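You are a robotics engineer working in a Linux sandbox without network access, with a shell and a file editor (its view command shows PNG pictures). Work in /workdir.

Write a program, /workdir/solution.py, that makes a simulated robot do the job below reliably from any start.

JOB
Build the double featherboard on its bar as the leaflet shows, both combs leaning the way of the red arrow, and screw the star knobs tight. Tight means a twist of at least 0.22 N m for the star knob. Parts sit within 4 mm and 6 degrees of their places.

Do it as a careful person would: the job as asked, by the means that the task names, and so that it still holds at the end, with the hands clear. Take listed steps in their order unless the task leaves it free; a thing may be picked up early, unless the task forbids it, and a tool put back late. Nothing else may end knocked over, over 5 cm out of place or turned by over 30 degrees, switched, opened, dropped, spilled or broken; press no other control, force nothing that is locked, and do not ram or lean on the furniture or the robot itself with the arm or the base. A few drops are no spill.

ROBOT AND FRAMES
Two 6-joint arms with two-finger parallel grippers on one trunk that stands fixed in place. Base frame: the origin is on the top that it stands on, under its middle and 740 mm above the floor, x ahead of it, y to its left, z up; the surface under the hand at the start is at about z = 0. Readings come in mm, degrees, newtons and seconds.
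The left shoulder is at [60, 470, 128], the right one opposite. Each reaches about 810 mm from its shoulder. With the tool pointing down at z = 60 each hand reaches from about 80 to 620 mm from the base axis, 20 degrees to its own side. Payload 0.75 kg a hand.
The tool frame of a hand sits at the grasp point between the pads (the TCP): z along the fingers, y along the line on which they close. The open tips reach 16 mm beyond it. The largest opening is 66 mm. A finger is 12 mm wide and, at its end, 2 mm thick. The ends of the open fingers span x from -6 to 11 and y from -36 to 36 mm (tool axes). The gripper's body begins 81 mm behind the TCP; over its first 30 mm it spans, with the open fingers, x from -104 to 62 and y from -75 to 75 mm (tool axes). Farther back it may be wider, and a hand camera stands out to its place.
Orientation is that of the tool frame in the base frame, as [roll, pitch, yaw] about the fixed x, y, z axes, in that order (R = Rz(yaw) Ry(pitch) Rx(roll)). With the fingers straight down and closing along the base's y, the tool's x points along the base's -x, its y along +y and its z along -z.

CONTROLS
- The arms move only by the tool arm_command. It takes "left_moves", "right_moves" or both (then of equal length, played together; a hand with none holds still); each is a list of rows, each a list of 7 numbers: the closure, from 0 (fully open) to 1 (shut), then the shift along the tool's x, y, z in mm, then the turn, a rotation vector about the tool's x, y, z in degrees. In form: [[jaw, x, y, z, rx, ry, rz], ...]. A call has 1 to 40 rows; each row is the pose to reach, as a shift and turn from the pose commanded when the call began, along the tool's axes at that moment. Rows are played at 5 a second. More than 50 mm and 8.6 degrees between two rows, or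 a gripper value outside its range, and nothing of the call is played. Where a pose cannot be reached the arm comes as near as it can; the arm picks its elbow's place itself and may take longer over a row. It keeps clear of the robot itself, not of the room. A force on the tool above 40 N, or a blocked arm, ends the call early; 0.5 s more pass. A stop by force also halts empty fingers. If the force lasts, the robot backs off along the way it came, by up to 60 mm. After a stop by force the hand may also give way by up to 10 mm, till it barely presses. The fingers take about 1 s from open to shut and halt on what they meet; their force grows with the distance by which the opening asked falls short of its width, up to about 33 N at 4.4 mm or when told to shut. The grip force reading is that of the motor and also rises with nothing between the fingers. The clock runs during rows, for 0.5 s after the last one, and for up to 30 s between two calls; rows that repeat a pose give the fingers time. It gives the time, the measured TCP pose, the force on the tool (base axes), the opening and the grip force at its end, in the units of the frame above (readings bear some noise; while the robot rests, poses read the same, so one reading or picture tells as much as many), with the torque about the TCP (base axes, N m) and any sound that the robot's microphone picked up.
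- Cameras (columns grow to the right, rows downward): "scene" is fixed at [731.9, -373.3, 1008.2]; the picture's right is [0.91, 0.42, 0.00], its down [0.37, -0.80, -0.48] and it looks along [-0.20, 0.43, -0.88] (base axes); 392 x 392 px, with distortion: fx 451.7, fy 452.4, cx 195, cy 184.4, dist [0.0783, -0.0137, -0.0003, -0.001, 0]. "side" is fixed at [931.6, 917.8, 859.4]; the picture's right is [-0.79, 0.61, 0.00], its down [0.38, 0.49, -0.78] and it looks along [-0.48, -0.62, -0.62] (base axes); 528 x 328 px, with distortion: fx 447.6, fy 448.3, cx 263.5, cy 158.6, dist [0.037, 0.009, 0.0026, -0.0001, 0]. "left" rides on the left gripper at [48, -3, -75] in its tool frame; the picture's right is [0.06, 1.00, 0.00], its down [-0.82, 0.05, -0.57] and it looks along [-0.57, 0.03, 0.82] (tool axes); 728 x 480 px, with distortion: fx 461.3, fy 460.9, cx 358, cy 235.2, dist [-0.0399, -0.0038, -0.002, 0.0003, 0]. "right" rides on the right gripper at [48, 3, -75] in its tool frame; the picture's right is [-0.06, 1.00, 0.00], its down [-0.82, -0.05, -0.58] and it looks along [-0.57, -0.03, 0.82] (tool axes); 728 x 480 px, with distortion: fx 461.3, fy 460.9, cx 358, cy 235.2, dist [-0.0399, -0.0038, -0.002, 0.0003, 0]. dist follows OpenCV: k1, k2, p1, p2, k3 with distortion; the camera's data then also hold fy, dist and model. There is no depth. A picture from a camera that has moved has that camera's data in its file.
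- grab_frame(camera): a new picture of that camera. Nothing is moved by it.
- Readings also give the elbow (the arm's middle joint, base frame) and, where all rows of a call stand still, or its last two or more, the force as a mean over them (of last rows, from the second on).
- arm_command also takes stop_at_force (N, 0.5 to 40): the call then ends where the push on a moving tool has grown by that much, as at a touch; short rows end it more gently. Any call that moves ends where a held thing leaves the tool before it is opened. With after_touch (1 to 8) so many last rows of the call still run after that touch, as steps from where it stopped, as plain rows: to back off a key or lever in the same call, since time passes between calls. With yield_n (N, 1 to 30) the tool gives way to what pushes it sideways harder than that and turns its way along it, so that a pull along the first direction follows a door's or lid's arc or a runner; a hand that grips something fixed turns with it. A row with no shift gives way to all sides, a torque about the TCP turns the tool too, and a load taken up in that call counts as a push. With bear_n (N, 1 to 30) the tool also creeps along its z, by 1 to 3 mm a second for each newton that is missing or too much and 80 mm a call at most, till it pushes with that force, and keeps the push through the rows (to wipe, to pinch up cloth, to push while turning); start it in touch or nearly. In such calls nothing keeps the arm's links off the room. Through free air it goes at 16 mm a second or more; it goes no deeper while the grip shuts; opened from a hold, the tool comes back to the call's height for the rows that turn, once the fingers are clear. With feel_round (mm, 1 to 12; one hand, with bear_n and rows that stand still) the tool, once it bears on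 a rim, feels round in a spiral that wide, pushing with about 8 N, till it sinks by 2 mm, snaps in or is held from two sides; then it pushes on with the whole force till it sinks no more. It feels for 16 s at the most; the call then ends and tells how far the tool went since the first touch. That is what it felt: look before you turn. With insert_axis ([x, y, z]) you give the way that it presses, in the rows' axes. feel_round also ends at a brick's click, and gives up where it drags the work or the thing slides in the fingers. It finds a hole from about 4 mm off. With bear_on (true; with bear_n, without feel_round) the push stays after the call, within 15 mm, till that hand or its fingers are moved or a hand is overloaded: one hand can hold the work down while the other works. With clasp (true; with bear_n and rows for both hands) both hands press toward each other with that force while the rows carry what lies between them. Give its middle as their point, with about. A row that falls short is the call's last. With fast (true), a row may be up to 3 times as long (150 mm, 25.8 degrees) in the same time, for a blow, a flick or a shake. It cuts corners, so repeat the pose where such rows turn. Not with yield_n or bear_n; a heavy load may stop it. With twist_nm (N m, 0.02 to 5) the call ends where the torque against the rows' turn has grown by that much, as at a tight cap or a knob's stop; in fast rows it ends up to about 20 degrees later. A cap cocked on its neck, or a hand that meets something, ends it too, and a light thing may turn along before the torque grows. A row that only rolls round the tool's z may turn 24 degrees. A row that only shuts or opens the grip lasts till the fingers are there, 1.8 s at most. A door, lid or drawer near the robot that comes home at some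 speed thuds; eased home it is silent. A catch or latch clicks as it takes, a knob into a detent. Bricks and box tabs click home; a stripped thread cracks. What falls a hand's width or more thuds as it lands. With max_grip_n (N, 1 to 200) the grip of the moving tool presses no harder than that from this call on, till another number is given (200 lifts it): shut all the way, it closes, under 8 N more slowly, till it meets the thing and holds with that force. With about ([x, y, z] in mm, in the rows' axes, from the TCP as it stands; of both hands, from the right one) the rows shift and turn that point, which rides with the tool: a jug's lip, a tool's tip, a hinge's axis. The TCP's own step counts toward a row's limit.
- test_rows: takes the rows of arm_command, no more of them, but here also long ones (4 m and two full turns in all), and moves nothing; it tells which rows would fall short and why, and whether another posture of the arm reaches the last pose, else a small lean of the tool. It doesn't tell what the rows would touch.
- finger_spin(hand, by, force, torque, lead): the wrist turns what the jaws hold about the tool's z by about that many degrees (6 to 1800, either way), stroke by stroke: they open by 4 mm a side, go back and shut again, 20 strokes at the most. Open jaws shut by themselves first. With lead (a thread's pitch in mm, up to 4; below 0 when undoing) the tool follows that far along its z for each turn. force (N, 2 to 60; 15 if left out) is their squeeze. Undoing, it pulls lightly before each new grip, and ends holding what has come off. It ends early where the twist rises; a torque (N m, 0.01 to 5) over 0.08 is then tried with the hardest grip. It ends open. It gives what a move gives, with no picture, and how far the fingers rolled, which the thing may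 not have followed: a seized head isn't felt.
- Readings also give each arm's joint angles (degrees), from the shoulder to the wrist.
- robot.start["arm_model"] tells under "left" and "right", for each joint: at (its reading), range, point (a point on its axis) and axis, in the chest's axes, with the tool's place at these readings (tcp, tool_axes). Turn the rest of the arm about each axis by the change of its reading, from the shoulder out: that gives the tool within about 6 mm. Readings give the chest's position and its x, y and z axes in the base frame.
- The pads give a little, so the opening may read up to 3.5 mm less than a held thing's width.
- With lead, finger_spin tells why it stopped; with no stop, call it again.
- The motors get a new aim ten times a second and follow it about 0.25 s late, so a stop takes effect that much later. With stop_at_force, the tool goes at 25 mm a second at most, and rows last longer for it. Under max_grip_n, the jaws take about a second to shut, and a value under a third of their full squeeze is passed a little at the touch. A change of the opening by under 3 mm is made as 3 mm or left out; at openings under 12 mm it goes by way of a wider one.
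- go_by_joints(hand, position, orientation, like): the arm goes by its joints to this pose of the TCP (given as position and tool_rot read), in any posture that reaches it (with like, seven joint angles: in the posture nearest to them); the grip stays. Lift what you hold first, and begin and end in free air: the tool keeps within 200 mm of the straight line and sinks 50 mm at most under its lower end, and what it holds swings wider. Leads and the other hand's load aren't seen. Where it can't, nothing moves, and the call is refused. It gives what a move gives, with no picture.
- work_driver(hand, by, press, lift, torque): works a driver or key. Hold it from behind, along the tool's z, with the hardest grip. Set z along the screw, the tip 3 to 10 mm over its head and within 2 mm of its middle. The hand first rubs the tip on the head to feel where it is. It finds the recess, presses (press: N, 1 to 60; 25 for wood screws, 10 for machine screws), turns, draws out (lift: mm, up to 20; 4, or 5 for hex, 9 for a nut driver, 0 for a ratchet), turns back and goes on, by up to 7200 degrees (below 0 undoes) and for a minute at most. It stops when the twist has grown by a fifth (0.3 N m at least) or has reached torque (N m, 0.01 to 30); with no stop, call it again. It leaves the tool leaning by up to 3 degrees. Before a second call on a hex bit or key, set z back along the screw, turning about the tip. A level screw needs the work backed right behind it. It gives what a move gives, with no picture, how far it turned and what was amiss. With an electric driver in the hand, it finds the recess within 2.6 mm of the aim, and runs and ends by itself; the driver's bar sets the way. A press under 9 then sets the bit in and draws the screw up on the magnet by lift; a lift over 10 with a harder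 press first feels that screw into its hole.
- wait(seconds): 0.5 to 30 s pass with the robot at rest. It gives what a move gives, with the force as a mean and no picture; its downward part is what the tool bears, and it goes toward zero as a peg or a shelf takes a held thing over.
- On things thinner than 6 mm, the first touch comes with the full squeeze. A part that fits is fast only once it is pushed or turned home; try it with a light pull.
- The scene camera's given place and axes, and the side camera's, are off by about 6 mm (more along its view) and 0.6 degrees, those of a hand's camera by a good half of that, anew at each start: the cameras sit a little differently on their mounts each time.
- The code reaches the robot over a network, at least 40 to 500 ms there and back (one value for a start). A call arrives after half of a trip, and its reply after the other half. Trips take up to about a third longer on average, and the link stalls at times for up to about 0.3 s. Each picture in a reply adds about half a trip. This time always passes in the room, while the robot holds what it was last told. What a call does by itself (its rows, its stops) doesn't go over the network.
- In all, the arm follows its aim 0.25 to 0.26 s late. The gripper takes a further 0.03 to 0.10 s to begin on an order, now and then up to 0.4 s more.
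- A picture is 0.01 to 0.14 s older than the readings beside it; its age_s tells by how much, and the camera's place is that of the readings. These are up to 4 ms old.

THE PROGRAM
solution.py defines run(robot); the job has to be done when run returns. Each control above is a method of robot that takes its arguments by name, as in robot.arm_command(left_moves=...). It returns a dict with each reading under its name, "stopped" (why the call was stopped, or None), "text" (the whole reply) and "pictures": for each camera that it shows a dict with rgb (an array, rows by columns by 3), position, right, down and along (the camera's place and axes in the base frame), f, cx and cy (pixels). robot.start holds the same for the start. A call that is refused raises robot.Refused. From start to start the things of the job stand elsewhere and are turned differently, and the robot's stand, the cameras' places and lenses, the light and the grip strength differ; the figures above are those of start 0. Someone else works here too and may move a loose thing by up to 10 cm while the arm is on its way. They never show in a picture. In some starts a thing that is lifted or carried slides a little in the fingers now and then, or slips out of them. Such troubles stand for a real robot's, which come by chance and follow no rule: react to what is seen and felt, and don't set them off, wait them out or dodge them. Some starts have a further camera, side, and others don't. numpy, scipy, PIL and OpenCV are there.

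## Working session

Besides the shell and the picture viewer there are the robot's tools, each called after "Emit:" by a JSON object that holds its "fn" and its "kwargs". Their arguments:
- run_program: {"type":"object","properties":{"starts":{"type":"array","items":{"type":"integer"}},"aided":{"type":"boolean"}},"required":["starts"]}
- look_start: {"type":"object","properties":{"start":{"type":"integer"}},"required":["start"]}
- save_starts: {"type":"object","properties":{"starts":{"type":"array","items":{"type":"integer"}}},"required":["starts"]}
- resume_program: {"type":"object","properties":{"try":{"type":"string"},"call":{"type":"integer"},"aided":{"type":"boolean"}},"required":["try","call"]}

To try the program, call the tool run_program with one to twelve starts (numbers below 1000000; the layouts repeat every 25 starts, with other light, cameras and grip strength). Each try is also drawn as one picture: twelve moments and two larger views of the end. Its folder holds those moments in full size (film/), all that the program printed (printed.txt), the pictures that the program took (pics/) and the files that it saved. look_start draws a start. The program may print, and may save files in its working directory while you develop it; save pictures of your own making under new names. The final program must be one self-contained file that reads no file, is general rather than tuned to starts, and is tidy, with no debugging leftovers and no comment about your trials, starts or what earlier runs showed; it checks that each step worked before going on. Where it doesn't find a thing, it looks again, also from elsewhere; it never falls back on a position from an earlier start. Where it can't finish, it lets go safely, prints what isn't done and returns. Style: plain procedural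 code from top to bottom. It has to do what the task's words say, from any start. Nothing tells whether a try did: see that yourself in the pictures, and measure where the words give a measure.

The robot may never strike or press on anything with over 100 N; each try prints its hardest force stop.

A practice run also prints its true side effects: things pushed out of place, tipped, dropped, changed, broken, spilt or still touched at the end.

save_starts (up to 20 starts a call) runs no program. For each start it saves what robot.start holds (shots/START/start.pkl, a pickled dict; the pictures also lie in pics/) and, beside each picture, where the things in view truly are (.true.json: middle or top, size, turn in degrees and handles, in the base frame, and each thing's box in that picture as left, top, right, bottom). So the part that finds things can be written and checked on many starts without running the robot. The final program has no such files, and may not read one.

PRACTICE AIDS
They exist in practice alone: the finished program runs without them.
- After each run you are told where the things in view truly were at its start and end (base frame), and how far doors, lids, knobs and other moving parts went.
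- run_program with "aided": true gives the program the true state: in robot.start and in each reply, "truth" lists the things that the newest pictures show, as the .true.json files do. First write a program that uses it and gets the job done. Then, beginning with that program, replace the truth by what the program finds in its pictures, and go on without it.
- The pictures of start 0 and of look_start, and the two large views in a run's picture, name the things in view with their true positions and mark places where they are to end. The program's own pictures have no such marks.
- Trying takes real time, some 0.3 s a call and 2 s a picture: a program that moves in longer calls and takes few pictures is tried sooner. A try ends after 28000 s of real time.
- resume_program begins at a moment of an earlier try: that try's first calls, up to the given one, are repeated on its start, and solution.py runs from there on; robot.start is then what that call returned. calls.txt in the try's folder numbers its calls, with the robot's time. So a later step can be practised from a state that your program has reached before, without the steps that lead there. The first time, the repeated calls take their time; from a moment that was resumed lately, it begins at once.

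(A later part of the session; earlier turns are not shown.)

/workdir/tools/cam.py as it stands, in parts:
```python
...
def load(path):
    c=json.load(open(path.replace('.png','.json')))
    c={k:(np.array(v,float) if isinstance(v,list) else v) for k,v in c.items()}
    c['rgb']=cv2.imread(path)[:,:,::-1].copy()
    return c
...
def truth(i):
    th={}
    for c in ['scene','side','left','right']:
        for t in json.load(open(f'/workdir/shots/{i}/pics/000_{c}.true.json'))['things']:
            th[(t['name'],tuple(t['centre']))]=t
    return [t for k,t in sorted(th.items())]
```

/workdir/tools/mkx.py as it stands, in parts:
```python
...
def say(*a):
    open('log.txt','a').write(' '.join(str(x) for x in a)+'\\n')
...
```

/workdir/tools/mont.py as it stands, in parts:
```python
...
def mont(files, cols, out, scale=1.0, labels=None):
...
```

```bash
cd /workdir; cat src/a_kin.py src/b_move.py
```

```text
import cv2
import numpy as np

HANDS = ("left", "right")
UP = np.array([0.0, 0.0, 1.0])
ARM = {}


# ---------------------------------------------------------------- poses

def rot(v):
    """Rotation matrix of a rotation vector in degrees."""
    return cv2.Rodrigues(np.radians(np.asarray(v, float)))[0]


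def rotvec(R):
    """Rotation vector, in degrees, of a rotation matrix."""
    w = np.array([R[2, 1] - R[1, 2], R[0, 2] - R[2, 0], R[1, 0] - R[0, 1]]) / 2
    sine, cosine = np.linalg.norm(w), (np.trace(R) - 1) / 2
    if cosine < -0.9:
        return np.degrees(cv2.Rodrigues(np.ascontiguousarray(R))[0].ravel())
    return np.degrees(w * (np.arctan2(sine, cosine) / sine if sine > 1e-12 else 1))


def frame(p=(0, 0, 0), turn=(0, 0, 0)):
    """4 x 4 pose from a place and a rotation vector."""
    T = np.eye(4)
    T[:3, :3], T[:3, 3] = rot(turn), p
    return T


def inverse(T):
    out = np.eye(4)
    out[:3, :3], out[:3, 3] = T[:3, :3].T, -T[:3, :3].T @ T[:3, 3]
    return out


def apply(T, points):
    return np.asarray(points, float) @ T[:3, :3].T + T[:3, 3]


def shifted(T, d):
    return frame(d) @ T


def raised(T, dz):
    return frame((0, 0, dz)) @ T


def between(A, B, t):
    """The pose a share t of the way from A to B."""
    T = A @ frame(turn=t * rotvec(A[:3, :3].T @ B[:3, :3]))
    T[:3, 3] = A[:3, 3] + t * (B[:3, 3] - A[:3, 3])
    return T


def bearing(v):
    return np.degrees(np.arctan2(v[1], v[0]))


def wrap(angle, period=360):
    return (angle + period / 2) % period - period / 2


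def leaning(p, heading, lean, roll=0):
    """Tool pose at p whose fingers point down, leaning forward along a heading."""
    return frame(p, (0, 0, heading)) @ frame(turn=(0, 180 - lean, 0)) @ frame(turn=(0, 0, roll))


# ---------------------------------------------------------------- kinematics

def set_up_arm(hand, start):
    model = start["arm_model"][hand]
    points = np.array(model["point"]) + start["chest position"]
    upper = points[3] - points[1]
    ARM[hand] = {
        "shoulder": points[1],
        "lengths": (np.linalg.norm(upper), np.linalg.norm(points[5] - points[3]),
                    np.linalg.norm(np.array(model["tcp"]) - model["point"][5])),
        "bend": np.degrees(np.arctan2(np.hypot(*upper[:2]), upper[2])) - model["at"][1],
        "range": np.array(model["range"])[[0, 1, 3, 4, 5, 6]],
        "error": np.zeros(18),
        "sag": np.zeros(6),
        "jaw": 0.0,
    }
    ARM[hand]["aim"] = joints_for(hand, read_pose(hand, start))


def links(hand, q):
    """Elbow, wrist and tool pose at joint angles q (signs as on the right arm)."""
    arm = ARM[hand]
    upper, fore, tool = arm["lengths"]
    swing = rot((0, 0, q[0]))
    elbow = arm["shoulder"] + swing @ rot((0, q[1] + arm["bend"], 0))[:, 2] * upper
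    R = swing @ rot((0, q[1] + q[2] - 90, 0))
    wrist = elbow + R[:, 0] * fore
    T = np.eye(4)
    T[:3, :3] = R @ rot((q[3], 0, 0)) @ rot((0, q[4] + 90, 0)) @ rot((0, 0, q[5]))
    T[:3, 3] = wrist + T[:3, 2] * tool
    return elbow, wrist, T


def joints_for(hand, T):
    """Joint angles, elbow up, for a tool pose; the arm stretches toward one out of reach."""
    arm = ARM[hand]
    upper, fore, tool = arm["lengths"]
    w = T[:3, 3] - T[:3, 2] * tool - arm["shoulder"]
    span = min(np.linalg.norm(w), upper + fore - 1e-6)
    rise = np.degrees(np.arctan2(w[2], np.hypot(w[0], w[1])))
    at_shoulder = np.degrees(np.arccos((upper ** 2 + span ** 2 - fore ** 2) / (2 * upper * span)))
    at_elbow = np.degrees(np.arccos((upper ** 2 + fore ** 2 - span ** 2) / (2 * upper * fore)))
    q = [bearing(w), 90 - rise - at_shoulder - arm["bend"], 180 - at_elbow + arm["bend"]]
    M = (rot((0, 0, q[0])) @ rot((0, q[1] + q[2] - 90, 0))).T @ T[:3, :3] @ rot((0, -90, 0))
    wrist = np.arctan2(M[1, 0], -M[2, 0]), np.arccos(np.clip(M[0, 0], -1, 1)), np.arctan2(M[0, 1], M[0, 2])
    return np.r_[q, np.degrees(wrist)]


def read_pose(hand, reply):
    roll, pitch, yaw = reply[hand + "_tool_rot"]
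    return (frame(reply[hand + "_position"], (0, 0, yaw)) @ frame(turn=(0, pitch, 0))
            @ frame(turn=(roll, 0, 0)))


def foot_shift(hand, error):
    """How the arm's foot is off, from the error vector: joint zeros, foot, camera mount."""
    shoulder = ARM[hand]["shoulder"]
    return frame(shoulder + error[6:9], error[9:12]) @ frame(-shoulder)


def true_pose(hand, q, error=None):
    error = ARM[hand]["error"] if error is None else error
    return foot_shift(hand, error) @ links(hand, q + error[:6])[2]


def joints_for_true(hand, T):
    error = ARM[hand]["error"]
    return joints_for(hand, inverse(foot_shift(hand, error)) @ T) - error[:6]


# ---------------------------------------------------------------- moving

# Degrees by which each joint's aim may change before friction lets the joint follow.
BAND = np.array([0.3, 0.72, 0.45, 0.15, 0.15, 0.32])


def sag(hand, q):
    """Degrees by which each joint's aim has to lead to bear the arm's weight."""
    elbow, _, T = links(hand, q)
    out = rot((0, 0, q[0]))[:, 0]
    reach, tilt = (elbow - ARM[hand]["shoulder"]) @ out / 300, T[:3, 2] @ out
    return ARM[hand]["sag"] + [0, -0.55 - 0.87 * reach - 0.2 * tilt, -0.7 - 0.14 * tilt, 0, 0.05 - 0.3 * tilt, 0]


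def note(hand, reply):
    ARM[hand]["q"] = joints_for(hand, read_pose(hand, reply))
    ARM[hand]["width"] = reply[hand + "_grip_width"]
    ARM[hand]["reply"] = reply
    return reply


def where(hand):
    return true_pose(hand, ARM[hand]["q"])


def play(robot, hand, aims, **options):
    """Play joint aims as rows of tool poses."""
    arm = ARM[hand]
    for first in range(0, len(aims), 40):
        batch = aims[first:first + 40]
        back = inverse(links(hand, arm["aim"])[2])
        steps = [back @ links(hand, q)[2] for q in batch]
        rows = [[arm["jaw"], *T[:3, 3].tolist(), *rotvec(T[:3, :3]).tolist()] for T in steps]
        reply = note(hand, robot.arm_command(**{hand + "_moves": rows}, **options))
        arm["aim"] = np.array(batch[-1])
        if reply["stopped"]:
            break
    return reply


def anchor(robot, hand, q):
    """Make the commanded pose known exactly."""
    T = links(hand, q)[2]
    R = T[:3, :3]
    angles = np.degrees([np.arctan2(R[2, 1], R[2, 2]), -np.arcsin(R[2, 0]), np.arctan2(R[1, 0], R[0, 0])])
    note(hand, robot.go_by_joints(hand=hand, position=T[:3, 3].tolist(), orientation=angles.tolist()))
    ARM[hand]["aim"] = np.array(q)


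def led(hand, qs):
    """Aims that take the joints along qs against weight and friction."""
    last, push, aims = ARM[hand]["goal"], ARM[hand]["push"], []
    for q in qs:
        push = np.clip(push + (q - last) * 8, -0.8, 0.8)
        aims.append(q + sag(hand, q) + push * BAND)
        last = q
    ARM[hand]["goal"], ARM[hand]["push"] = last, push
    return aims


def line(hand, A, B, step=25, turn=6):
    """Joint angles along the straight way from pose A to pose B."""
    n = int(np.ceil(max(np.linalg.norm(B[:3, 3] - A[:3, 3]) / step,
                        np.linalg.norm(rotvec(A[:3, :3].T @ B[:3, :3])) / turn, 1)))
    return [joints_for_true(hand, between(A, B, k / n)) for k in range(1, n + 1)]


def goal(hand):
    return true_pose(hand, ARM[hand]["goal"])


def glide(robot, hand, T, step=25, **options):
    return play(robot, hand, led(hand, line(hand, goal(hand), T, step)), **options)


def swing(robot, hand, q):
    """Go straight in joint space."""
    q0 = ARM[hand]["goal"]
    n = int(np.ceil(max(np.abs(q - q0)[:3].sum() / 3, np.abs(q - q0).sum() / 6, 1)))
    return play(robot, hand, led(hand, [q0 + (q - q0) * k / n for k in range(1, n + 1)]))


def shake(hand, q, sizes):
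    """Aims that swing about q, so that friction leaves the joints in the middle."""
    signs = (-1.0) ** np.arange(len(sizes))
    middle = q + sag(hand, q)
    ARM[hand]["goal"], ARM[hand]["push"] = q, np.zeros(6)
    return [middle + a * BAND * [1, 1, -1, 1, -1, 1] for a in signs * sizes] + [middle]


def settle(robot, hand, T, within=1.0, tries=5):
    q = joints_for_true(hand, T)
    for k in range(tries):
        play(robot, hand, shake(hand, q, np.linspace(2.0, 0.8, 10)))
        miss = where(hand)[:3, 3] - T[:3, 3]
        if np.linalg.norm(miss * [1, 1, 0.5]) < within:
            break
        ARM[hand]["sag"] = ARM[hand]["sag"] + 0.5 * (q - ARM[hand]["q"])
    return miss


def set_jaw(robot, hand, opening, rows=3, **options):
    ARM[hand]["jaw"] = float(np.clip(1 - opening / 66, 0, 1))
    return play(robot, hand, [ARM[hand]["aim"]] * rows, **options)
```

```bash
cd /workdir; cat tools/mkx.py src/x_data.py; cat tools/cam.py tools/mont.py
```

```text
import sys,pickle,numpy as np
# build an experiment: kinematics + motion + offline calibration + given script
E=pickle.load(open('/workdir/view/err.pkl','rb'))
s=open('/workdir/src/a_kin.py').read()+open('/workdir/src/b_move.py').read()
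s+='\nERR='+repr({k:v[0].round(4).tolist() for k,v in E.items()})+'\n'
OB={}
for i in (0,1,2):
    out,M,O,G=pickle.load(open(f'/workdir/view/fitb{i}.pkl','rb'))
    OB[i]=[(o['kind'],o['p'].round(2).tolist(),round(float(np.degrees(np.arctan2(o['R'][1,0],o['R'][0,0]))),2)) for o in O]
s+='OB='+repr(OB)+'\n'
s+='''
import pickle
np.set_printoptions(precision=2,suppress=True,linewidth=200)
def say(*a):
    open('log.txt','a').write(' '.join(str(x) for x in a)+'\\n')
def boot(robot,S,resume=False):
    for h in HANDS:
        set_up_arm(h,robot.start); ARM[h]['error']=np.array(ERR[S,h]); ARM[h]['push']=np.zeros(6)
    for h,s in (('left',1),('right',-1)):
        q=joints_for(h,leaning([380,s*330,260],-s*20,0)); anchor(robot,h,q); ARM[h]['goal']=q
def state(h,tag,T=None):
    r=ARM[h]['reply']; W=where(h)
    say(tag,'t',r['time_s'],'p',W[:3,3],'' if T is None else ('miss',W[:3,3]-T[:3,3],rotvec(W[:3,:3]@T[:3,:3].T)),'F',r[h+'_wrist_force'],'M',r[h+'_wrist_torque'],'w',r[h+'_grip_width'],r[h+'_grasp_force'],r['stopped'] or '')
def snap(robot,cam,tag,names=()):
    r=robot.grab_frame(camera=cam); cv2.imwrite(f'x_{tag}.png',r['pictures'][cam]['rgb'][:,:,::-1])
    for t in r.get('truth',[]):
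        if any(n in t['name'] for n in names): say('   truth',t['name'],t['centre'],t['yaw'],t['tilt'],t['foot_top_z'])
'''
s+=open(sys.argv[1]).read()
open('/workdir/solution.py','w').write(s)
def ok(h,T):
    q=joints_for_true(h,T); e,w,_=links(h,q)
    return np.linalg.norm(w-ARM[h]['shoulder'])<594 and abs(q[5])<165 and 10<q[4]<120 and abs(q[3])<80 and T[2,3]>125 and w[0]>270
def view(p,dist,heading,lean,roll):
    return leaning(p,heading,lean,roll)@frame(-np.array([48-dist*.36,0,-75+dist*.933]))
def run(robot):
    log=[]
    for h,s in (('left',1),('right',-1)):
        set_up_arm(h,robot.start); ARM[h]['push']=np.zeros(6)
        q=joints_for(h,leaning([280,s*560,280],s*20,0)); anchor(robot,h,q); ARM[h]['goal']=q
    r=robot.grab_frame(camera='scene'); truth=r['truth']; log.append(('scene',None,r['pictures']['scene']))
    if 'side' in robot.start['pictures']: log.append(('side',None,robot.grab_frame(camera='side')['pictures']['side']))
    kit=[t for t in truth if 'kit' in t['name']][0]; truth=truth+[dict(name='x bar',centre=[kit['centre'][0]-45,kit['centre'][1],20])]
    get=lambda n,h:np.array(min([t['centre'] for t in truth if t['name'].endswith(n)] or [kit['centre']],key=lambda c:np.linalg.norm(c-ARM[h]['shoulder'])))
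    for h,s in (('left',1),('right',-1)):
        park=ARM[h]['goal']; sh=ARM[h]['shoulder']
        for n,dist,dh,lean,roll in [('featherboard',380,0,0,0),('featherboard',240,0,0,70),('featherboard',240,0,0,-70),('spacer',220,35,25,0),('washer',220,-35,25,0),('knob',230,0,0,0),('bar',340,0,0,0),('bar',260,-35,25,0),('bar',260,35,25,0),('bar',260,0,10,60),('bar',260,0,10,-60)]:
            p=get(n,h); p[2]=20
            for more in range(0,40,5):
                T=view(p,dist,bearing(p-sh)+dh,lean+more,roll)
                if ok(h,T): break
            else: continue
            swing(robot,h,joints_for_true(h,T)); r=play(robot,h,[ARM[h]['aim']]*2)
            g=robot.grab_frame(camera=h); log.append((h,read_pose(h,r),g['pictures'][h]))
        swing(robot,h,park)
    r=robot.grab_frame(camera='scene')
    st={k:v for k,v in robot.start.items()}
    pickle.dump((log,truth,r['truth'],st),open('log.pkl','wb'))
import numpy as np, cv2, json, pickle
def load(path):
    c=json.load(open(path.replace('.png','.json')))
    c={k:(np.array(v,float) if isinstance(v,list) else v) for k,v in c.items()}
    c['rgb']=cv2.imread(path)[:,:,::-1].copy()
    return c
def proj(c,P):
    P=np.asarray(P,float)
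    d=P-c['position']
    z=d@c['along']; x=d@c['right']/z; y=d@c['down']/z
    k1,k2,p1,p2,k3=c['dist']; r2=x*x+y*y
    g=1+k1*r2+k2*r2*r2+k3*r2**3
    return np.stack([c['cx']+c['f']*(x*g+2*p1*x*y+p2*(r2+2*x*x)),c['cy']+c['fy']*(y*g+p1*(r2+2*y*y)+2*p2*x*y)],-1)
def rect(c,ctr,yaw,w,h,z,s):
    u,v=np.meshgrid((np.arange(int(w*s))/s-w/2),-(np.arange(int(h*s))/s-h/2))
    a=np.radians(yaw)
    P=np.stack([ctr[0]+u*np.cos(a)-v*np.sin(a),ctr[1]+u*np.sin(a)+v*np.cos(a),np.full_like(u,z)],-1)
    q=proj(c,P).astype(np.float32)
    return cv2.remap(c['rgb'],q[...,0],q[...,1],cv2.INTER_CUBIC)
def truth(i):
    th={}
    for c in ['scene','side','left','right']:
        for t in json.load(open(f'/workdir/shots/{i}/pics/000_{c}.true.json'))['things']:
            th[(t['name'],tuple(t['centre']))]=t
    return [t for k,t in sorted(th.items())]
import sys, cv2, numpy as np
def mont(files, cols, out, scale=1.0, labels=None):
    ims=[]
    for i,f in enumerate(files):
        im=cv2.imread(f) if isinstance(f,str) else f
        im=cv2.resize(im,None,fx=scale,fy=scale,interpolation=cv2.INTER_CUBIC if scale>1 else cv2.INTER_AREA)
        if labels: cv2.putText(im,str(labels[i]),(3,14),0,0.5,(0,0,255),1)
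        ims.append(im)
    h=max(i.shape[0] for i in ims); w=max(i.shape[1] for i in ims)
    rows=(len(ims)+cols-1)//cols
    M=np.zeros((rows*h,cols*w,3),np.uint8)
    for k,im in enumerate(ims):
        M[(k//cols)*h:(k//cols)*h+im.shape[0],(k%cols)*w:(k%cols)*w+im.shape[1]]=im
    cv2.imwrite(out,M)
if __name__=='__main__':
    out,cols,scale=sys.argv[1],int(sys.argv[2]),float(sys.argv[3])
    fs=sys.argv[4:]
    mont(fs,cols,out,scale,[f.split('/')[-1] if 'shots' not in f else f.split('/')[1] for f in fs])
```

```bash
cd /workdir; cat src/x_e10.py; cat tools/fit0.py
```

```text
def ok(h,T):
    q=joints_for_true(h,T); e,w,_=links(h,q); R=ARM[h]['range']
    return np.linalg.norm(w-ARM[h]['shoulder'])<594 and abs(q[5])<165 and 10<q[4]<120 and abs(q[3])<80
def grip(p,heading,lean,a=9):
    return leaning(p,heading,lean)@frame((0,0,-a))
def away(robot,h):
    s=1 if h=='left' else -1
    swing(robot,h,joints_for(h,leaning([450,s*330,220],-s*20,0)))

def pick(robot,h,P,G,tag,opening=66):
    T=P@G; ARM[h]['jaw']=1-opening/66
    swing(robot,h,joints_for_true(h,raised(T,90))); glide(robot,h,raised(T,15)); settle(robot,h,raised(T,15),2,2)
    glide(robot,h,T,5); m=trim(robot,h,np.zeros(3),T[:3,3],(.8,1.2),4); set_jaw(robot,h,0,5); say(tag,'pick',m,ARM[h]['width'])
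    W=where(h); held=inverse(W)@P; g=inverse(G)
    held[1,3]=g[1,3]; held[:3,:3]=g[:3,:3]
    glide(robot,h,raised(T,20),5);glide(robot,h,raised(T,110))
    return held
def come(robot,h,P,held,start=20,step=4):
    """descend to P (part pose), learning the offset"""
    c=np.zeros(3); pt=held[:3,3]; T=P@inverse(held)
    glide(robot,h,raised(T,start+8)); glide(robot,h,raised(T,start),4)
    for z in np.arange(start-step,-.1,-step):
        e=P[:3,3]+[0,0,z+step]-apply(where(h),pt); c+=.5*e
        glide(robot,h,shifted(raised(T,z),c),step)
    return c
def attempt(robot,h,held,top,yaw):
    pt=held[:3,3]; P=frame(top,(0,0,yaw)); T=P@inverse(held)
    c=come(robot,h,raised(P,3),held); tr=[apply(where(h),pt)-top]
    for k,z in enumerate((-1,-5,-7,-7,-7)):
        e=top-apply(where(h),pt); c[:2]+=.5*e[:2]
        A=shifted(raised(T,z),c)
        if k<3: glide(robot,h,A,2)
        else:
            a=np.arange(1,13)*np.pi/3
            play(robot,h,led(h,[joints_for_true(h,shifted(A,[k-1.5*0,0,0]*np.array(0)+(k-1)*np.array([np.cos(t),np.sin(t),0]))) for t in a]+[joints_for_true(h,raised(A,-1))]))
        d=apply(where(h),pt)-top; tr.append(d)
        if d[2]<-3.5: break
    say('   ',k,d[2]<-3.5,*[t.round(1) for t in tr],ARM[h]['reply'][h+'_wrist_force'])
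    return d[2]<-3.5,c
def over(robot,h,held,top,yaw,tag):
    pt=held[:3,3]; H=frame(top+[0,0,31],(0,0,yaw))@inverse(held)
    swing(robot,h,joints_for_true(h,H)); snap(robot,h,tag+'1',['ash','waln'])
    if tag in 'cd':
        for off in [(0,0),(0,1.5),(0,-1.5),(1.5,0),(-1.5,0),(0,2.5),(0,-2.5),(2.5,0),(-2.5,0)]:
            say(' test',off); attempt(robot,h,held,top+[*off,0],yaw); glide(robot,h,raised(goal(h),25),4)
        snap(robot,h,tag+'3',['ash','waln','bar'])
    for off in [(0,0),(0,0),(0,1.5),(0,-1.5),(1.5,0),(-1.5,0),(0,3),(0,-3)]:
        say(' off',off); good,c=attempt(robot,h,held,top+[*off,0],yaw)
        if good: ARM[h]['c']=c; return True
        glide(robot,h,raised(goal(h),25),4)
    return False
def down(robot,h,held,top,yaw,z):
    pt=held[:3,3]; now=apply(where(h),pt)[2]
    for to in np.linspace(now,z-1,int((now-z)/12)+2)[1:]:
        glide(robot,h,frame([*top[:2],to]+ARM[h]['c'],(0,0,yaw))@inverse(held),3)
        d=apply(where(h),pt)-[*top[:2],z]
    say('   down',d,ARM[h]['reply'][h+'_wrist_force'])
def leave(robot,h,tag,names):
    set_jaw(robot,h,min(66,ARM[h]['width']+14)); glide(robot,h,raised(goal(h),20),5); T=goal(h); T[2,3]=150; glide(robot,h,T); snap(robot,h,tag+'2',names); away(robot,h)
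def board(robot,h,o,bar,z,tag):
    B=frame(o[1],(0,0,o[2])); top=np.array([bar[0]-6.8,bar[1],89]); s=1 if h=='left' else -1
    for lean in range(20,50,5):
        G=grip([s*15,0,12],90+s*90,lean)
        if ok(h,raised(B@G,60)) and ok(h,frame(top+[0,0,20],(0,0,90))@G): break
    held=pick(robot,h,B,G,tag); assert over(robot,h,held,top,90,tag); down(robot,h,held,top,90,z); leave(robot,h,tag,['ash'])
def ring(robot,h,o,stud,z,tag,hz,names):
    p=np.array(o[1]); top=np.array([*stud[:2],89]); sh=ARM[h]['shoulder']
    G=grip([0,0,hz],0,25); yaw=bearing(top-sh)
    held=pick(robot,h,frame(p,(0,0,bearing(p-sh))),G,tag,44); assert over(robot,h,held,top,yaw,tag); down(robot,h,held,top,yaw,z); leave(robot,h,tag,names)
def knob(robot,h,o,stud,lean,tag,strokes):
    p=np.array(o[1]); sh=ARM[h]['shoulder']
    hd=bearing(p-sh); hd+=wrap(o[2]+90-hd,36)
    side=1 if abs(wrap(hd+90-o[2],72))<1 else -1
    G=grip([0,side*1.4,16],0,lean,5)
    held=pick(robot,h,frame(p,(0,0,hd)),G,tag,56); pt=held[:3,3]
    hd=bearing(stud-sh); top=np.array([*stud[:2],89.])
    assert over(robot,h,held,top,hd+36,tag)
    down(robot,h,held,top,hd+36,80)
    snap(robot,h,tag+'2',['knob']); z=apply(where(h),pt)[2]
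    def arc(a0,a1,z,st=7):
        n=int(np.ceil(abs(a1-a0)/st)); return [joints_for_true(h,frame([*top[:2],z],(0,0,hd+a))@inverse(held)) for a in np.linspace(a0,a1,n+1)[1:]]
    for k in range(strokes):
        parts=[(36,-36)] if k<22 else [(a,a-6) for a in range(36,-36,-6)]
        for a in parts:
            r=play(robot,h,led(h,arc(*a,z-2,7 if k<22 else 2)))
            W=where(h); f=apply(W,pt); M=np.array(r[h+'_wrist_torque'])+np.cross(W[:3,3]-f,r[h+'_wrist_force'])/1000
            lag=wrap(bearing((W@held)[:3,0])-hd-a[1])
            if k%4==0 and a[1]==-36 or M[2]>.14 or lag>.8: say('stroke',k,a[1],r['time_s'],f-top,'lag',round(lag,1),r[h+'_wrist_force'],M,r[h+'_grip_width'],r['stopped'] or '',r['text'][r['text'].find('sound'):][:60] if 'sound' in r['text'] else '')
            if M[2]>.9: break
        if k%4==0 or M[2]>.9: snap(robot,h,tag+f'h{k:02d}',['knob'])
        if M[2]>.9: break
        z-=.25
        set_jaw(robot,h,50,2)
        play(robot,h,led(h,arc(-36,36,z))); m=trim(robot,h,pt,np.array([*top[:2],z]),(.9,1.5),3); set_jaw(robot,h,0,3)
    leave(robot,h,tag+'i',['knob'])
def run(robot):
    S=0; boot(robot,S)
    O=OB[S]; bar=np.array(O[8][1]); sl=bar+[0,45,0]; sr=bar-[0,45,0]
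    board(robot,'left',O[1],bar,18.6,'a')
    ring(robot,'left',O[4],sl,36.6,'b',12,['walnut'])
    ring(robot,'right',O[2],sr,36.6,'c',12,['walnut'])
    board(robot,'right',O[0],bar,54.6,'d')
    ring(robot,'left',O[5],sl,79,'e',1.5,['brass'])
    ring(robot,'right',O[3],sr,79,'f',1.5,['brass'])
    knob(robot,'left',O[6],sl,22,'g',45)
    knob(robot,'left',O[7],sr,25,'k',45)
import numpy as np, cv2, pickle
from scipy.spatial.transform import Rotation as Rot
from scipy.optimize import least_squares
from cam import proj
def rz(a): return Rot.from_euler('z',a,degrees=True).as_matrix()
def seg(a,b,step=4):
    a,b=np.array(a,float),np.array(b,float); L=np.linalg.norm(b-a); n=max(1,int(L/step))
    t=(np.arange(n)+.5)/n
    return np.hstack([a+t[:,None]*(b-a),np.tile((b-a)/L,(n,1))])
def circ(r,z,n=24,c=(0,0)):
    a=np.arange(n)*2*np.pi/n
    return np.stack([c[0]+r*np.cos(a),c[1]+r*np.sin(a),z+0*a,-np.sin(a),np.cos(a),0*a],1)
def poly(pts,z,step=4):
    return np.vstack([seg([*pts[i],z],[*pts[(i+1)%len(pts)],z],step) for i in range(len(pts))])
def sides(r,z0,z1,eye,c=(0,0),step=3):
    d=eye[:2]-c; a=np.arctan2(d[1],d[0]); b=np.arccos(min(1,r/np.linalg.norm(d)))
    return np.vstack([seg([c[0]+r*np.cos(t),c[1]+r*np.sin(t),z0],[c[0]+r*np.cos(t),c[1]+r*np.sin(t),z1],step) for t in (a+b,a-b)])
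def facing(C,eye,s=1,c=(0,0)):
    n=np.stack([C[:,4],-C[:,3]],1); d=eye[:2]-C[:,:2]
    return C[s*np.sum(n*d,1)/np.linalg.norm(d,axis=1)>0.1]
G0=dict(sp_r=14,sp_h=4.5,sp_c=1,wa_r=12,wa_h=4.3,kn_i=5.5,fb_l=70,fb_a=-29,fb_b=7,fb_s=45,fb_sy=-7,fb_sr=4.5,fb_sl=2,
 ho_l=110,ho_w=24,ho_z=9,bar_z=9.5,st_r=4,st_s=45,mat_l=430,mat_w=170,ar0=68,ar1=82,ar2=94,arw=2.5,arh=6.5)
def model(kind,eye,G):
    if kind=='spacer':
        return [circ(G['sp_h'],18,16),facing(circ(G['sp_r']-.3,17.7),eye,-1),sides(G['sp_r'],3,16,eye)]
    if kind=='washer':
        return [facing(circ(G['wa_r'],3),eye,-1),facing(circ(G['wa_r'],0),eye,1)]
    if kind=='knob':
        return [circ(G['kn_i'],22,20)]
    if kind=='featherboard':
        l,a,b=G['fb_l'],G['fb_a'],G['fb_b']
        out=[poly([(-l,a),(l,a),(l,b),(-l,b)],18,5)]
        for s in (-1,1):
            C=circ(G['fb_sr'],18,16,(s*G['fb_s'],G['fb_sy'])); C[:,1]+=G['fb_sl']*np.sign(np.round(-C[:,3],6)); out.append(C)
        return out
    if kind=='bar':
        l,w=G['ho_l'],G['ho_w']
        out=[facing(poly([(-l,-w),(l,-w),(l,w),(-l,w)],G['ho_z'],5),eye,-1)]
        a0,a1,a2,w,h=[G[k] for k in('ar0','ar1','ar2','arw','arh')]
        out.append(poly([(a0,-w),(a1,-w),(a1,-h),(a2,0),(a1,h),(a1,w),(a0,w)],G['bar_z'],3))
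        for s in(-1,1): out.append(sides(G['st_r'],14,76,eye,np.array([s*G['st_s'],0]),5))
        return out
    if kind=='board':
        l,w=G['mat_l'],G['mat_w']
        return [poly([(-l,-w),(l,-w),(l,w),(-l,w)],0,12)]
def objs(T):
    out=[]
    for t in T:
        k=t['name'].split()[-1]
        if k=='leaflet': continue
        out.append(dict(kind=k,p=np.array([*t['centre'][:2],9. if k=='board' else t['foot_top_z'][0]]),R=rz(t['yaw'])))
    return out
def camR(c):
    R=np.stack([c['right'],c['down'],c['along']],1); u,_,v=np.linalg.svd(R); return u@v
def withpose(c,R,p):
    return dict(c,right=R[:,0],down=R[:,1],along=R[:,2],position=p)
def world(O,c,G):
    W=[];I=[]
    for i,o in enumerate(O):
        eye=o['R'].T@(c['position']-o['p'])
        C=np.vstack(model(o['kind'],eye,G))
        W.append(np.hstack([C[:,:3]@o['R'].T+o['p'],C[:,3:]@o['R'].T])); I+= [i]*len(C)
    return np.vstack(W),np.array(I)
def pix(c,W,mask):
    d=W[:,:3]-c['position']; z=d@c['along']
    ok=(z>20)&(z>0.6*np.linalg.norm(d,axis=1))
    q=proj(c,W[:,:3]); t=proj(c,W[:,:3]+.1*W[:,3:])-q; t/=np.linalg.norm(t,axis=1)[:,None]+1e-12
    H,Wd=mask.shape
    ok&=(q[:,0]>3)&(q[:,0]<Wd-4)&(q[:,1]>3)&(q[:,1]<H-4)
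    ok[ok]=~mask[q[ok,1].astype(int),q[ok,0].astype(int)]
    return q,np.stack([-t[:,1],t[:,0]],1),ok
def tensor(rgb,s):
    im=cv2.GaussianBlur(rgb.astype(np.float32),(0,0),s)
    gx=cv2.Sobel(im,-1,1,0)/8; gy=cv2.Sobel(im,-1,0,1)/8
    return (gx*gx).sum(2),(gx*gy).sum(2),(gy*gy).sum(2)
def coarse(c,O,G,mask):
    a,b,d=tensor(c['rgb'],1.5); m=np.sqrt(a+d)+1e-6; k=np.minimum(m,8)/8/(m*m)*(~mask)
    u=cv2.GaussianBlur((a-d)*k,(0,0),2); v=cv2.GaussianBlur(2*b*k,(0,0),2)
    W,I=world(O,c,G); R0=camR(c); best=(-1,)
    d=W[:,:3]-c['position']; keep=d@c['along']>0.65*np.linalg.norm(d,axis=1); W=W[keep]
    for ax in np.arange(-7,7.1,.7):
      for ay in np.arange(-7,7.1,.7):
        for az in np.arange(-6,6.1,1.5):
            R=R0@Rot.from_rotvec([ax,ay,az],degrees=True).as_matrix()
            q,n,ok=pix(withpose(c,R,c['position']),W,mask)
            x,y=q[ok].round().astype(int).T; n=n[ok]
            s=np.sum(u[y,x]*(n[:,0]**2-n[:,1]**2)+v[y,x]*2*n[:,0]*n[:,1])
            if s>best[0]: best=(s,R)
    return withpose(c,best[1],c['position'])
def edges(c,q,n,L):
    im=c.setdefault('sm',cv2.GaussianBlur(c['rgb'].astype(np.float32),(0,0),.7))
    s=np.arange(-L-1,L+1.01,.5); t=np.stack([n[:,1],-n[:,0]],1)
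    pr=0
    for k in(-1,0,1):
        xy=(q[:,None]+s[None,:,None]*n[:,None]+k*t[:,None]).astype(np.float32)
        pr=pr+cv2.remap(im,xy[...,0],xy[...,1],cv2.INTER_LINEAR,borderMode=cv2.BORDER_REPLICATE)/3
    g=np.linalg.norm(pr[:,2:]-pr[:,:-2],axis=2); s=s[1:-1]
    pk=(g[:,1:-1]>=g[:,2:])&(g[:,1:-1]>g[:,:-2])
    j=np.argmax(pk*np.minimum(g[:,1:-1],40)*np.exp(-.5*(s[1:-1]/(.7*L))**2),1)+1; i=np.arange(len(q))
    a,b,d=g[i,j-1],g[i,j],g[i,j+1]
    off=s[j]+.25*(a-d)/np.minimum(a-2*b+d,-1e-6)
    return off,(b>5)&pk[i,j-1]
def refine(c,O,G,mask,Ls=(10,6,4,3,3)):
    for L in Ls:
        W,I=world(O,c,G); q,n,ok=pix(c,W,mask); idx=np.where(ok)[0]
        if len(idx)<20: return None
        off,g=edges(c,q[idx],n[idx],L); idx=idx[g]; Q=q[idx]+off[g,None]*n[idx]; N=n[idx]
        R0,p0=camR(c),c['position']
        f=lambda x:withpose(c,R0@Rot.from_rotvec(x[:3],degrees=True).as_matrix(),p0+x[3:])
        res=lambda x:np.r_[np.sum((proj(f(x),W[idx,:3])-Q)*N,1),x*.01]
        s=least_squares(res,np.zeros(6),loss='cauchy',f_scale=L/5); c=f(s.x)
    c['meas']=(idx,Q,N,I[idx]); c['inl']=np.mean(np.abs(s.fun[:-6])<1)*len(idx)/ok.sum(); c['cov']=np.linalg.inv(s.jac.T@s.jac)
    return c
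def draw(c,O,G,mask,s=1):
    im=cv2.resize(c['rgb'][:,:,::-1],None,fx=s,fy=s,interpolation=cv2.INTER_CUBIC)
    W,I=world(O,c,G); q,n,ok=pix(c,W,mask)
    for x,y in q[ok]: cv2.circle(im,(int((x+.5)*s),int((y+.5)*s)),1,(0,255,0),-1)
    return im
def fmask(log,h):
    m=np.percentile([p['rgb'].max(2) for hh,r,p in log if hh==h],40,axis=0)
    m=(m<110).astype(np.uint8)
    m=cv2.morphologyEx(m,cv2.MORPH_OPEN,np.ones((9,9)))
    return cv2.dilate(m,np.ones((11,11)))>0
```

View /workdir/start0/pics/000_scene.png

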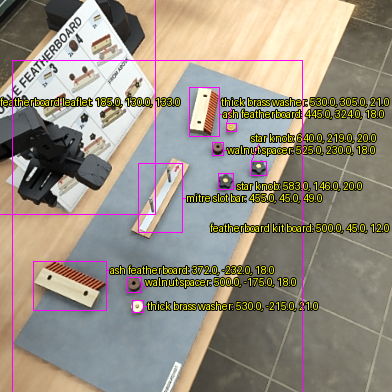

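```bash
cd /workdir; python3 -c "
import pickle,sys
sys.path.insert(0,'tools')
from cam import *
for t in truth(0): print(t)
s=pickle.load(open('shots/0/start.pkl','rb'))
print(s.keys()); print(s['pictures']['scene'].keys())
"; cat runs/023_start3/printed.txt | tail -5; head -20 runs/023_start3/calls.txt
```

```text
{'name': 'ash featherboard', 'centre': [372.0, -232.0, 18.0], 'size': [141.0, 58.0, 18.0], 'yaw': 2.0, 'tilt': 0, 'foot_top_z': [9.0, 27.0], 'box': [90, -21, 247, 195]}
{'name': 'ash featherboard', 'centre': [445.0, 324.0, 18.0], 'size': [141.0, 58.0, 18.0], 'yaw': -75.0, 'tilt': 0, 'foot_top_z': [9.0, 27.0]}
{'name': 'featherboard kit board', 'centre': [500.0, 45.0, 12.0], 'size': [860.0, 340.0, 24.0], 'yaw': 90.0, 'tilt': 0, 'foot_top_z': [0.0, 24.0], 'box': [-21, 18, 738, 386]}
{'name': 'featherboard leaflet', 'centre': [185.0, 130.0, 133.0], 'size': [420.0, 193.0, 265.0], 'yaw': 88.0, 'tilt': 0, 'foot_top_z': [0.0, 265.0]}
{'name': 'mitre slot bar', 'centre': [455.0, 45.0, 49.0], 'size': [200.0, 19.0, 80.0], 'yaw': 90.0, 'tilt': 0, 'foot_top_z': [9.0, 89.0], 'box': [446, 194, 555, 272]}
{'name': 'star knob', 'centre': [583.0, 146.0, 20.0], 'size': [37.0, 38.0, 22.0], 'yaw': 35.0, 'tilt': 0, 'foot_top_z': [9.0, 31.0]}
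{'name': 'star knob', 'centre': [640.0, 219.0, 20.0], 'size': [37.0, 38.0, 22.0], 'yaw': 154.0, 'tilt': 0, 'foot_top_z': [9.0, 31.0]}
{'name': 'thick brass washer', 'centre': [530.0, -215.0, 21.0], 'size': [24.0, 24.0, 3.0], 'yaw': 90.0, 'tilt': 0, 'foot_top_z': [19.0, 22.0], 'box': [225, 272, 256, 298]}
{'name': 'thick brass washer', 'centre': [530.0, 305.0, 21.0], 'size': [24.0, 24.0, 3.0], 'yaw': 90.0, 'tilt': 0, 'foot_top_z': [19.0, 22.0]}
{'name': 'walnut spacer', 'centre': [500.0, -175.0, 18.0], 'size': [28.0, 28.0, 18.0], 'yaw': 175.0, 'tilt': 0, 'foot_top_z': [9.0, 27.0], 'box': [266, 234, 306, 275]}
{'name': 'walnut spacer', 'centre': [525.0, 230.0, 18.0], 'size': [28.0, 28.0, 18.0], 'yaw': 90.0, 'tilt': 0, 'foot_top_z': [9.0, 27.0]}
dict_keys(['stopped', 'text', 'time_s', 'left_position', 'left_tool_rot', 'left_wrist_force', 'left_wrist_torque', 'left_grip_width', 'left_grasp_force', 'left_joint angles', 'left_elbow', 'right_position', 'right_tool_rot', 'right_wrist_force', 'right_wrist_torque', 'right_grip_width', 'right_grasp_force', 'right_joint angles', 'right_elbow', 'chest position', 'chest axes', 'pictures', 'arm_model'])
dict_keys(['position', 'right', 'down', 'along', 'f', 'cx', 'cy', 'fy', 'dist', 'model', 'age_s', 'rgb'])
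  File "solution.py", line 276, in run
    kit=[t for t in truth if 'kit' in t['name']][0]; truth=truth+[dict(name='x bar',centre=[kit['centre'][0]-45,kit['centre'][1],20])]
        ~~~~~~~~~~~~~~~~~~~~~~~~~~~~~~~~~~~~~~~~^^^
IndexError: list index out of range
1 2.3 s go_by_joints
2 4.6 s go_by_joints
3 4.8 s grab_frame
4 5.0 s grab_frame
```

```bash
cd /workdir; python3 - <<'E'
s=open('src/x_data.py').read()
s=s.replace("""    kit=[t for t in truth if 'kit' in t['name']][0]; truth=truth+[dict(name='x bar',centre=[kit['centre'][0]-45,kit['centre'][1],20])]
""","""    t0=robot.start['truth']; say([t['name'] for t in t0]); say([t['name'] for t in truth])
    kit=([t for t in t0 if 'kit' in t['name']] or [dict(centre=[520,45,12])])[0]; truth=truth+[dict(name='x bar',centre=[kit['centre'][0]-45,kit['centre'][1],20])]
""")
open('src/x_data.py','w').write(s)
E
python3 tools/mkx.py src/x_data.py
```

```text
(no output)
```

Emit:
{"fn": "run_program", "kwargs": {"starts": [3], "aided": true}}

```text
start 3: the program ran to its end; ended at 162 s after 63 calls; force stops 0; side effects: none; picture: runs/024_start3/film.png
truly, at the start (base frame, mm): ash featherboard middle [450.0, -261.0, 18.0], turned -75.0 degrees; ash featherboard middle [415.0, 318.0, 18.0], turned -163.0 degrees; walnut spacer middle [527.0, -138.0, 18.0], turned -71.0 degrees; thick brass washer middle [580.0, -215.0, 21.0], turned 90.0 degrees; walnut spacer middle [575.0, 230.0, 18.0], turned 90.0 degrees; thick brass washer middle [580.0, 305.0, 21.0], turned 90.0 degrees; star knob middle [562.0, -295.0, 20.0], turned -68.0 degrees; star knob middle [635.0, 154.0, 20.0], turned 166.0 degrees; featherboard leaflet middle [201.0, 60.0, 133.0], turned 94.0 degrees; mitre slot bar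 middle [505.0, 45.0, 49.0], turned 90.0 degrees; featherboard kit board middle [550.0, 45.0, 12.0], turned 90.0 degrees
truly, at the end (base frame, mm): ash featherboard middle [450.0, -261.0, 18.0], turned -75.0 degrees; ash featherboard middle [415.0, 318.0, 18.0], turned -163.0 degrees; walnut spacer middle [527.0, -138.0, 18.0], turned -71.0 degrees; thick brass washer middle [580.0, -215.0, 21.0], turned 90.0 degrees; walnut spacer middle [575.0, 230.0, 18.0], turned 90.0 degrees; thick brass washer middle [580.0, 305.0, 21.0], turned 90.0 degrees; star knob middle [562.0, -295.0, 20.0], turned -68.0 degrees; star knob middle [635.0, 154.0, 20.0], turned 166.0 degrees
```

```bash
cd /workdir; cat runs/024_start3/log.txt; ls runs/024_start3 runs/024_start3/pics | head -40; python3 - <<'E'
import pickle,sys,cv2
sys.path.insert(0,'tools')
from mont import mont
log,t,te,st=pickle.load(open('runs/024_start3/log.pkl','rb'))
print(len(log))
mont([p['rgb'][:,:,::-1].copy() for c,r,p in log],5,'view/m.png',0.5,[f'{i} {l[0]}' for i,l in enumerate(log)])
E
```

```text
['ash featherboard', 'ash featherboard', 'walnut spacer', 'thick brass washer', 'walnut spacer', 'thick brass washer', 'star knob', 'star knob', 'featherboard leaflet', 'mitre slot bar', 'featherboard kit board']
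['ash featherboard', 'ash featherboard', 'walnut spacer', 'thick brass washer', 'walnut spacer', 'thick brass washer', 'star knob', 'star knob']
runs/024_start3:
calls.txt
film
film.png
log.pkl
log.txt
pics
printed.txt
solution.py

runs/024_start3/pics:
000_left.json
000_left.png
000_right.json
000_right.png
000_scene.json
000_scene.png
000_side.json
000_side.png
003_scene.json
003_scene.png
004_side.json
004_side.png
008_left.json
008_left.png
012_left.json
012_left.png
016_left.json
016_left.png
020_left.json
020_left.png
024_left.json
024_left.png
028_left.json
028_left.png
032_left.json
032_left.png
036_left.json
036_left.png
040_left.json
20
```

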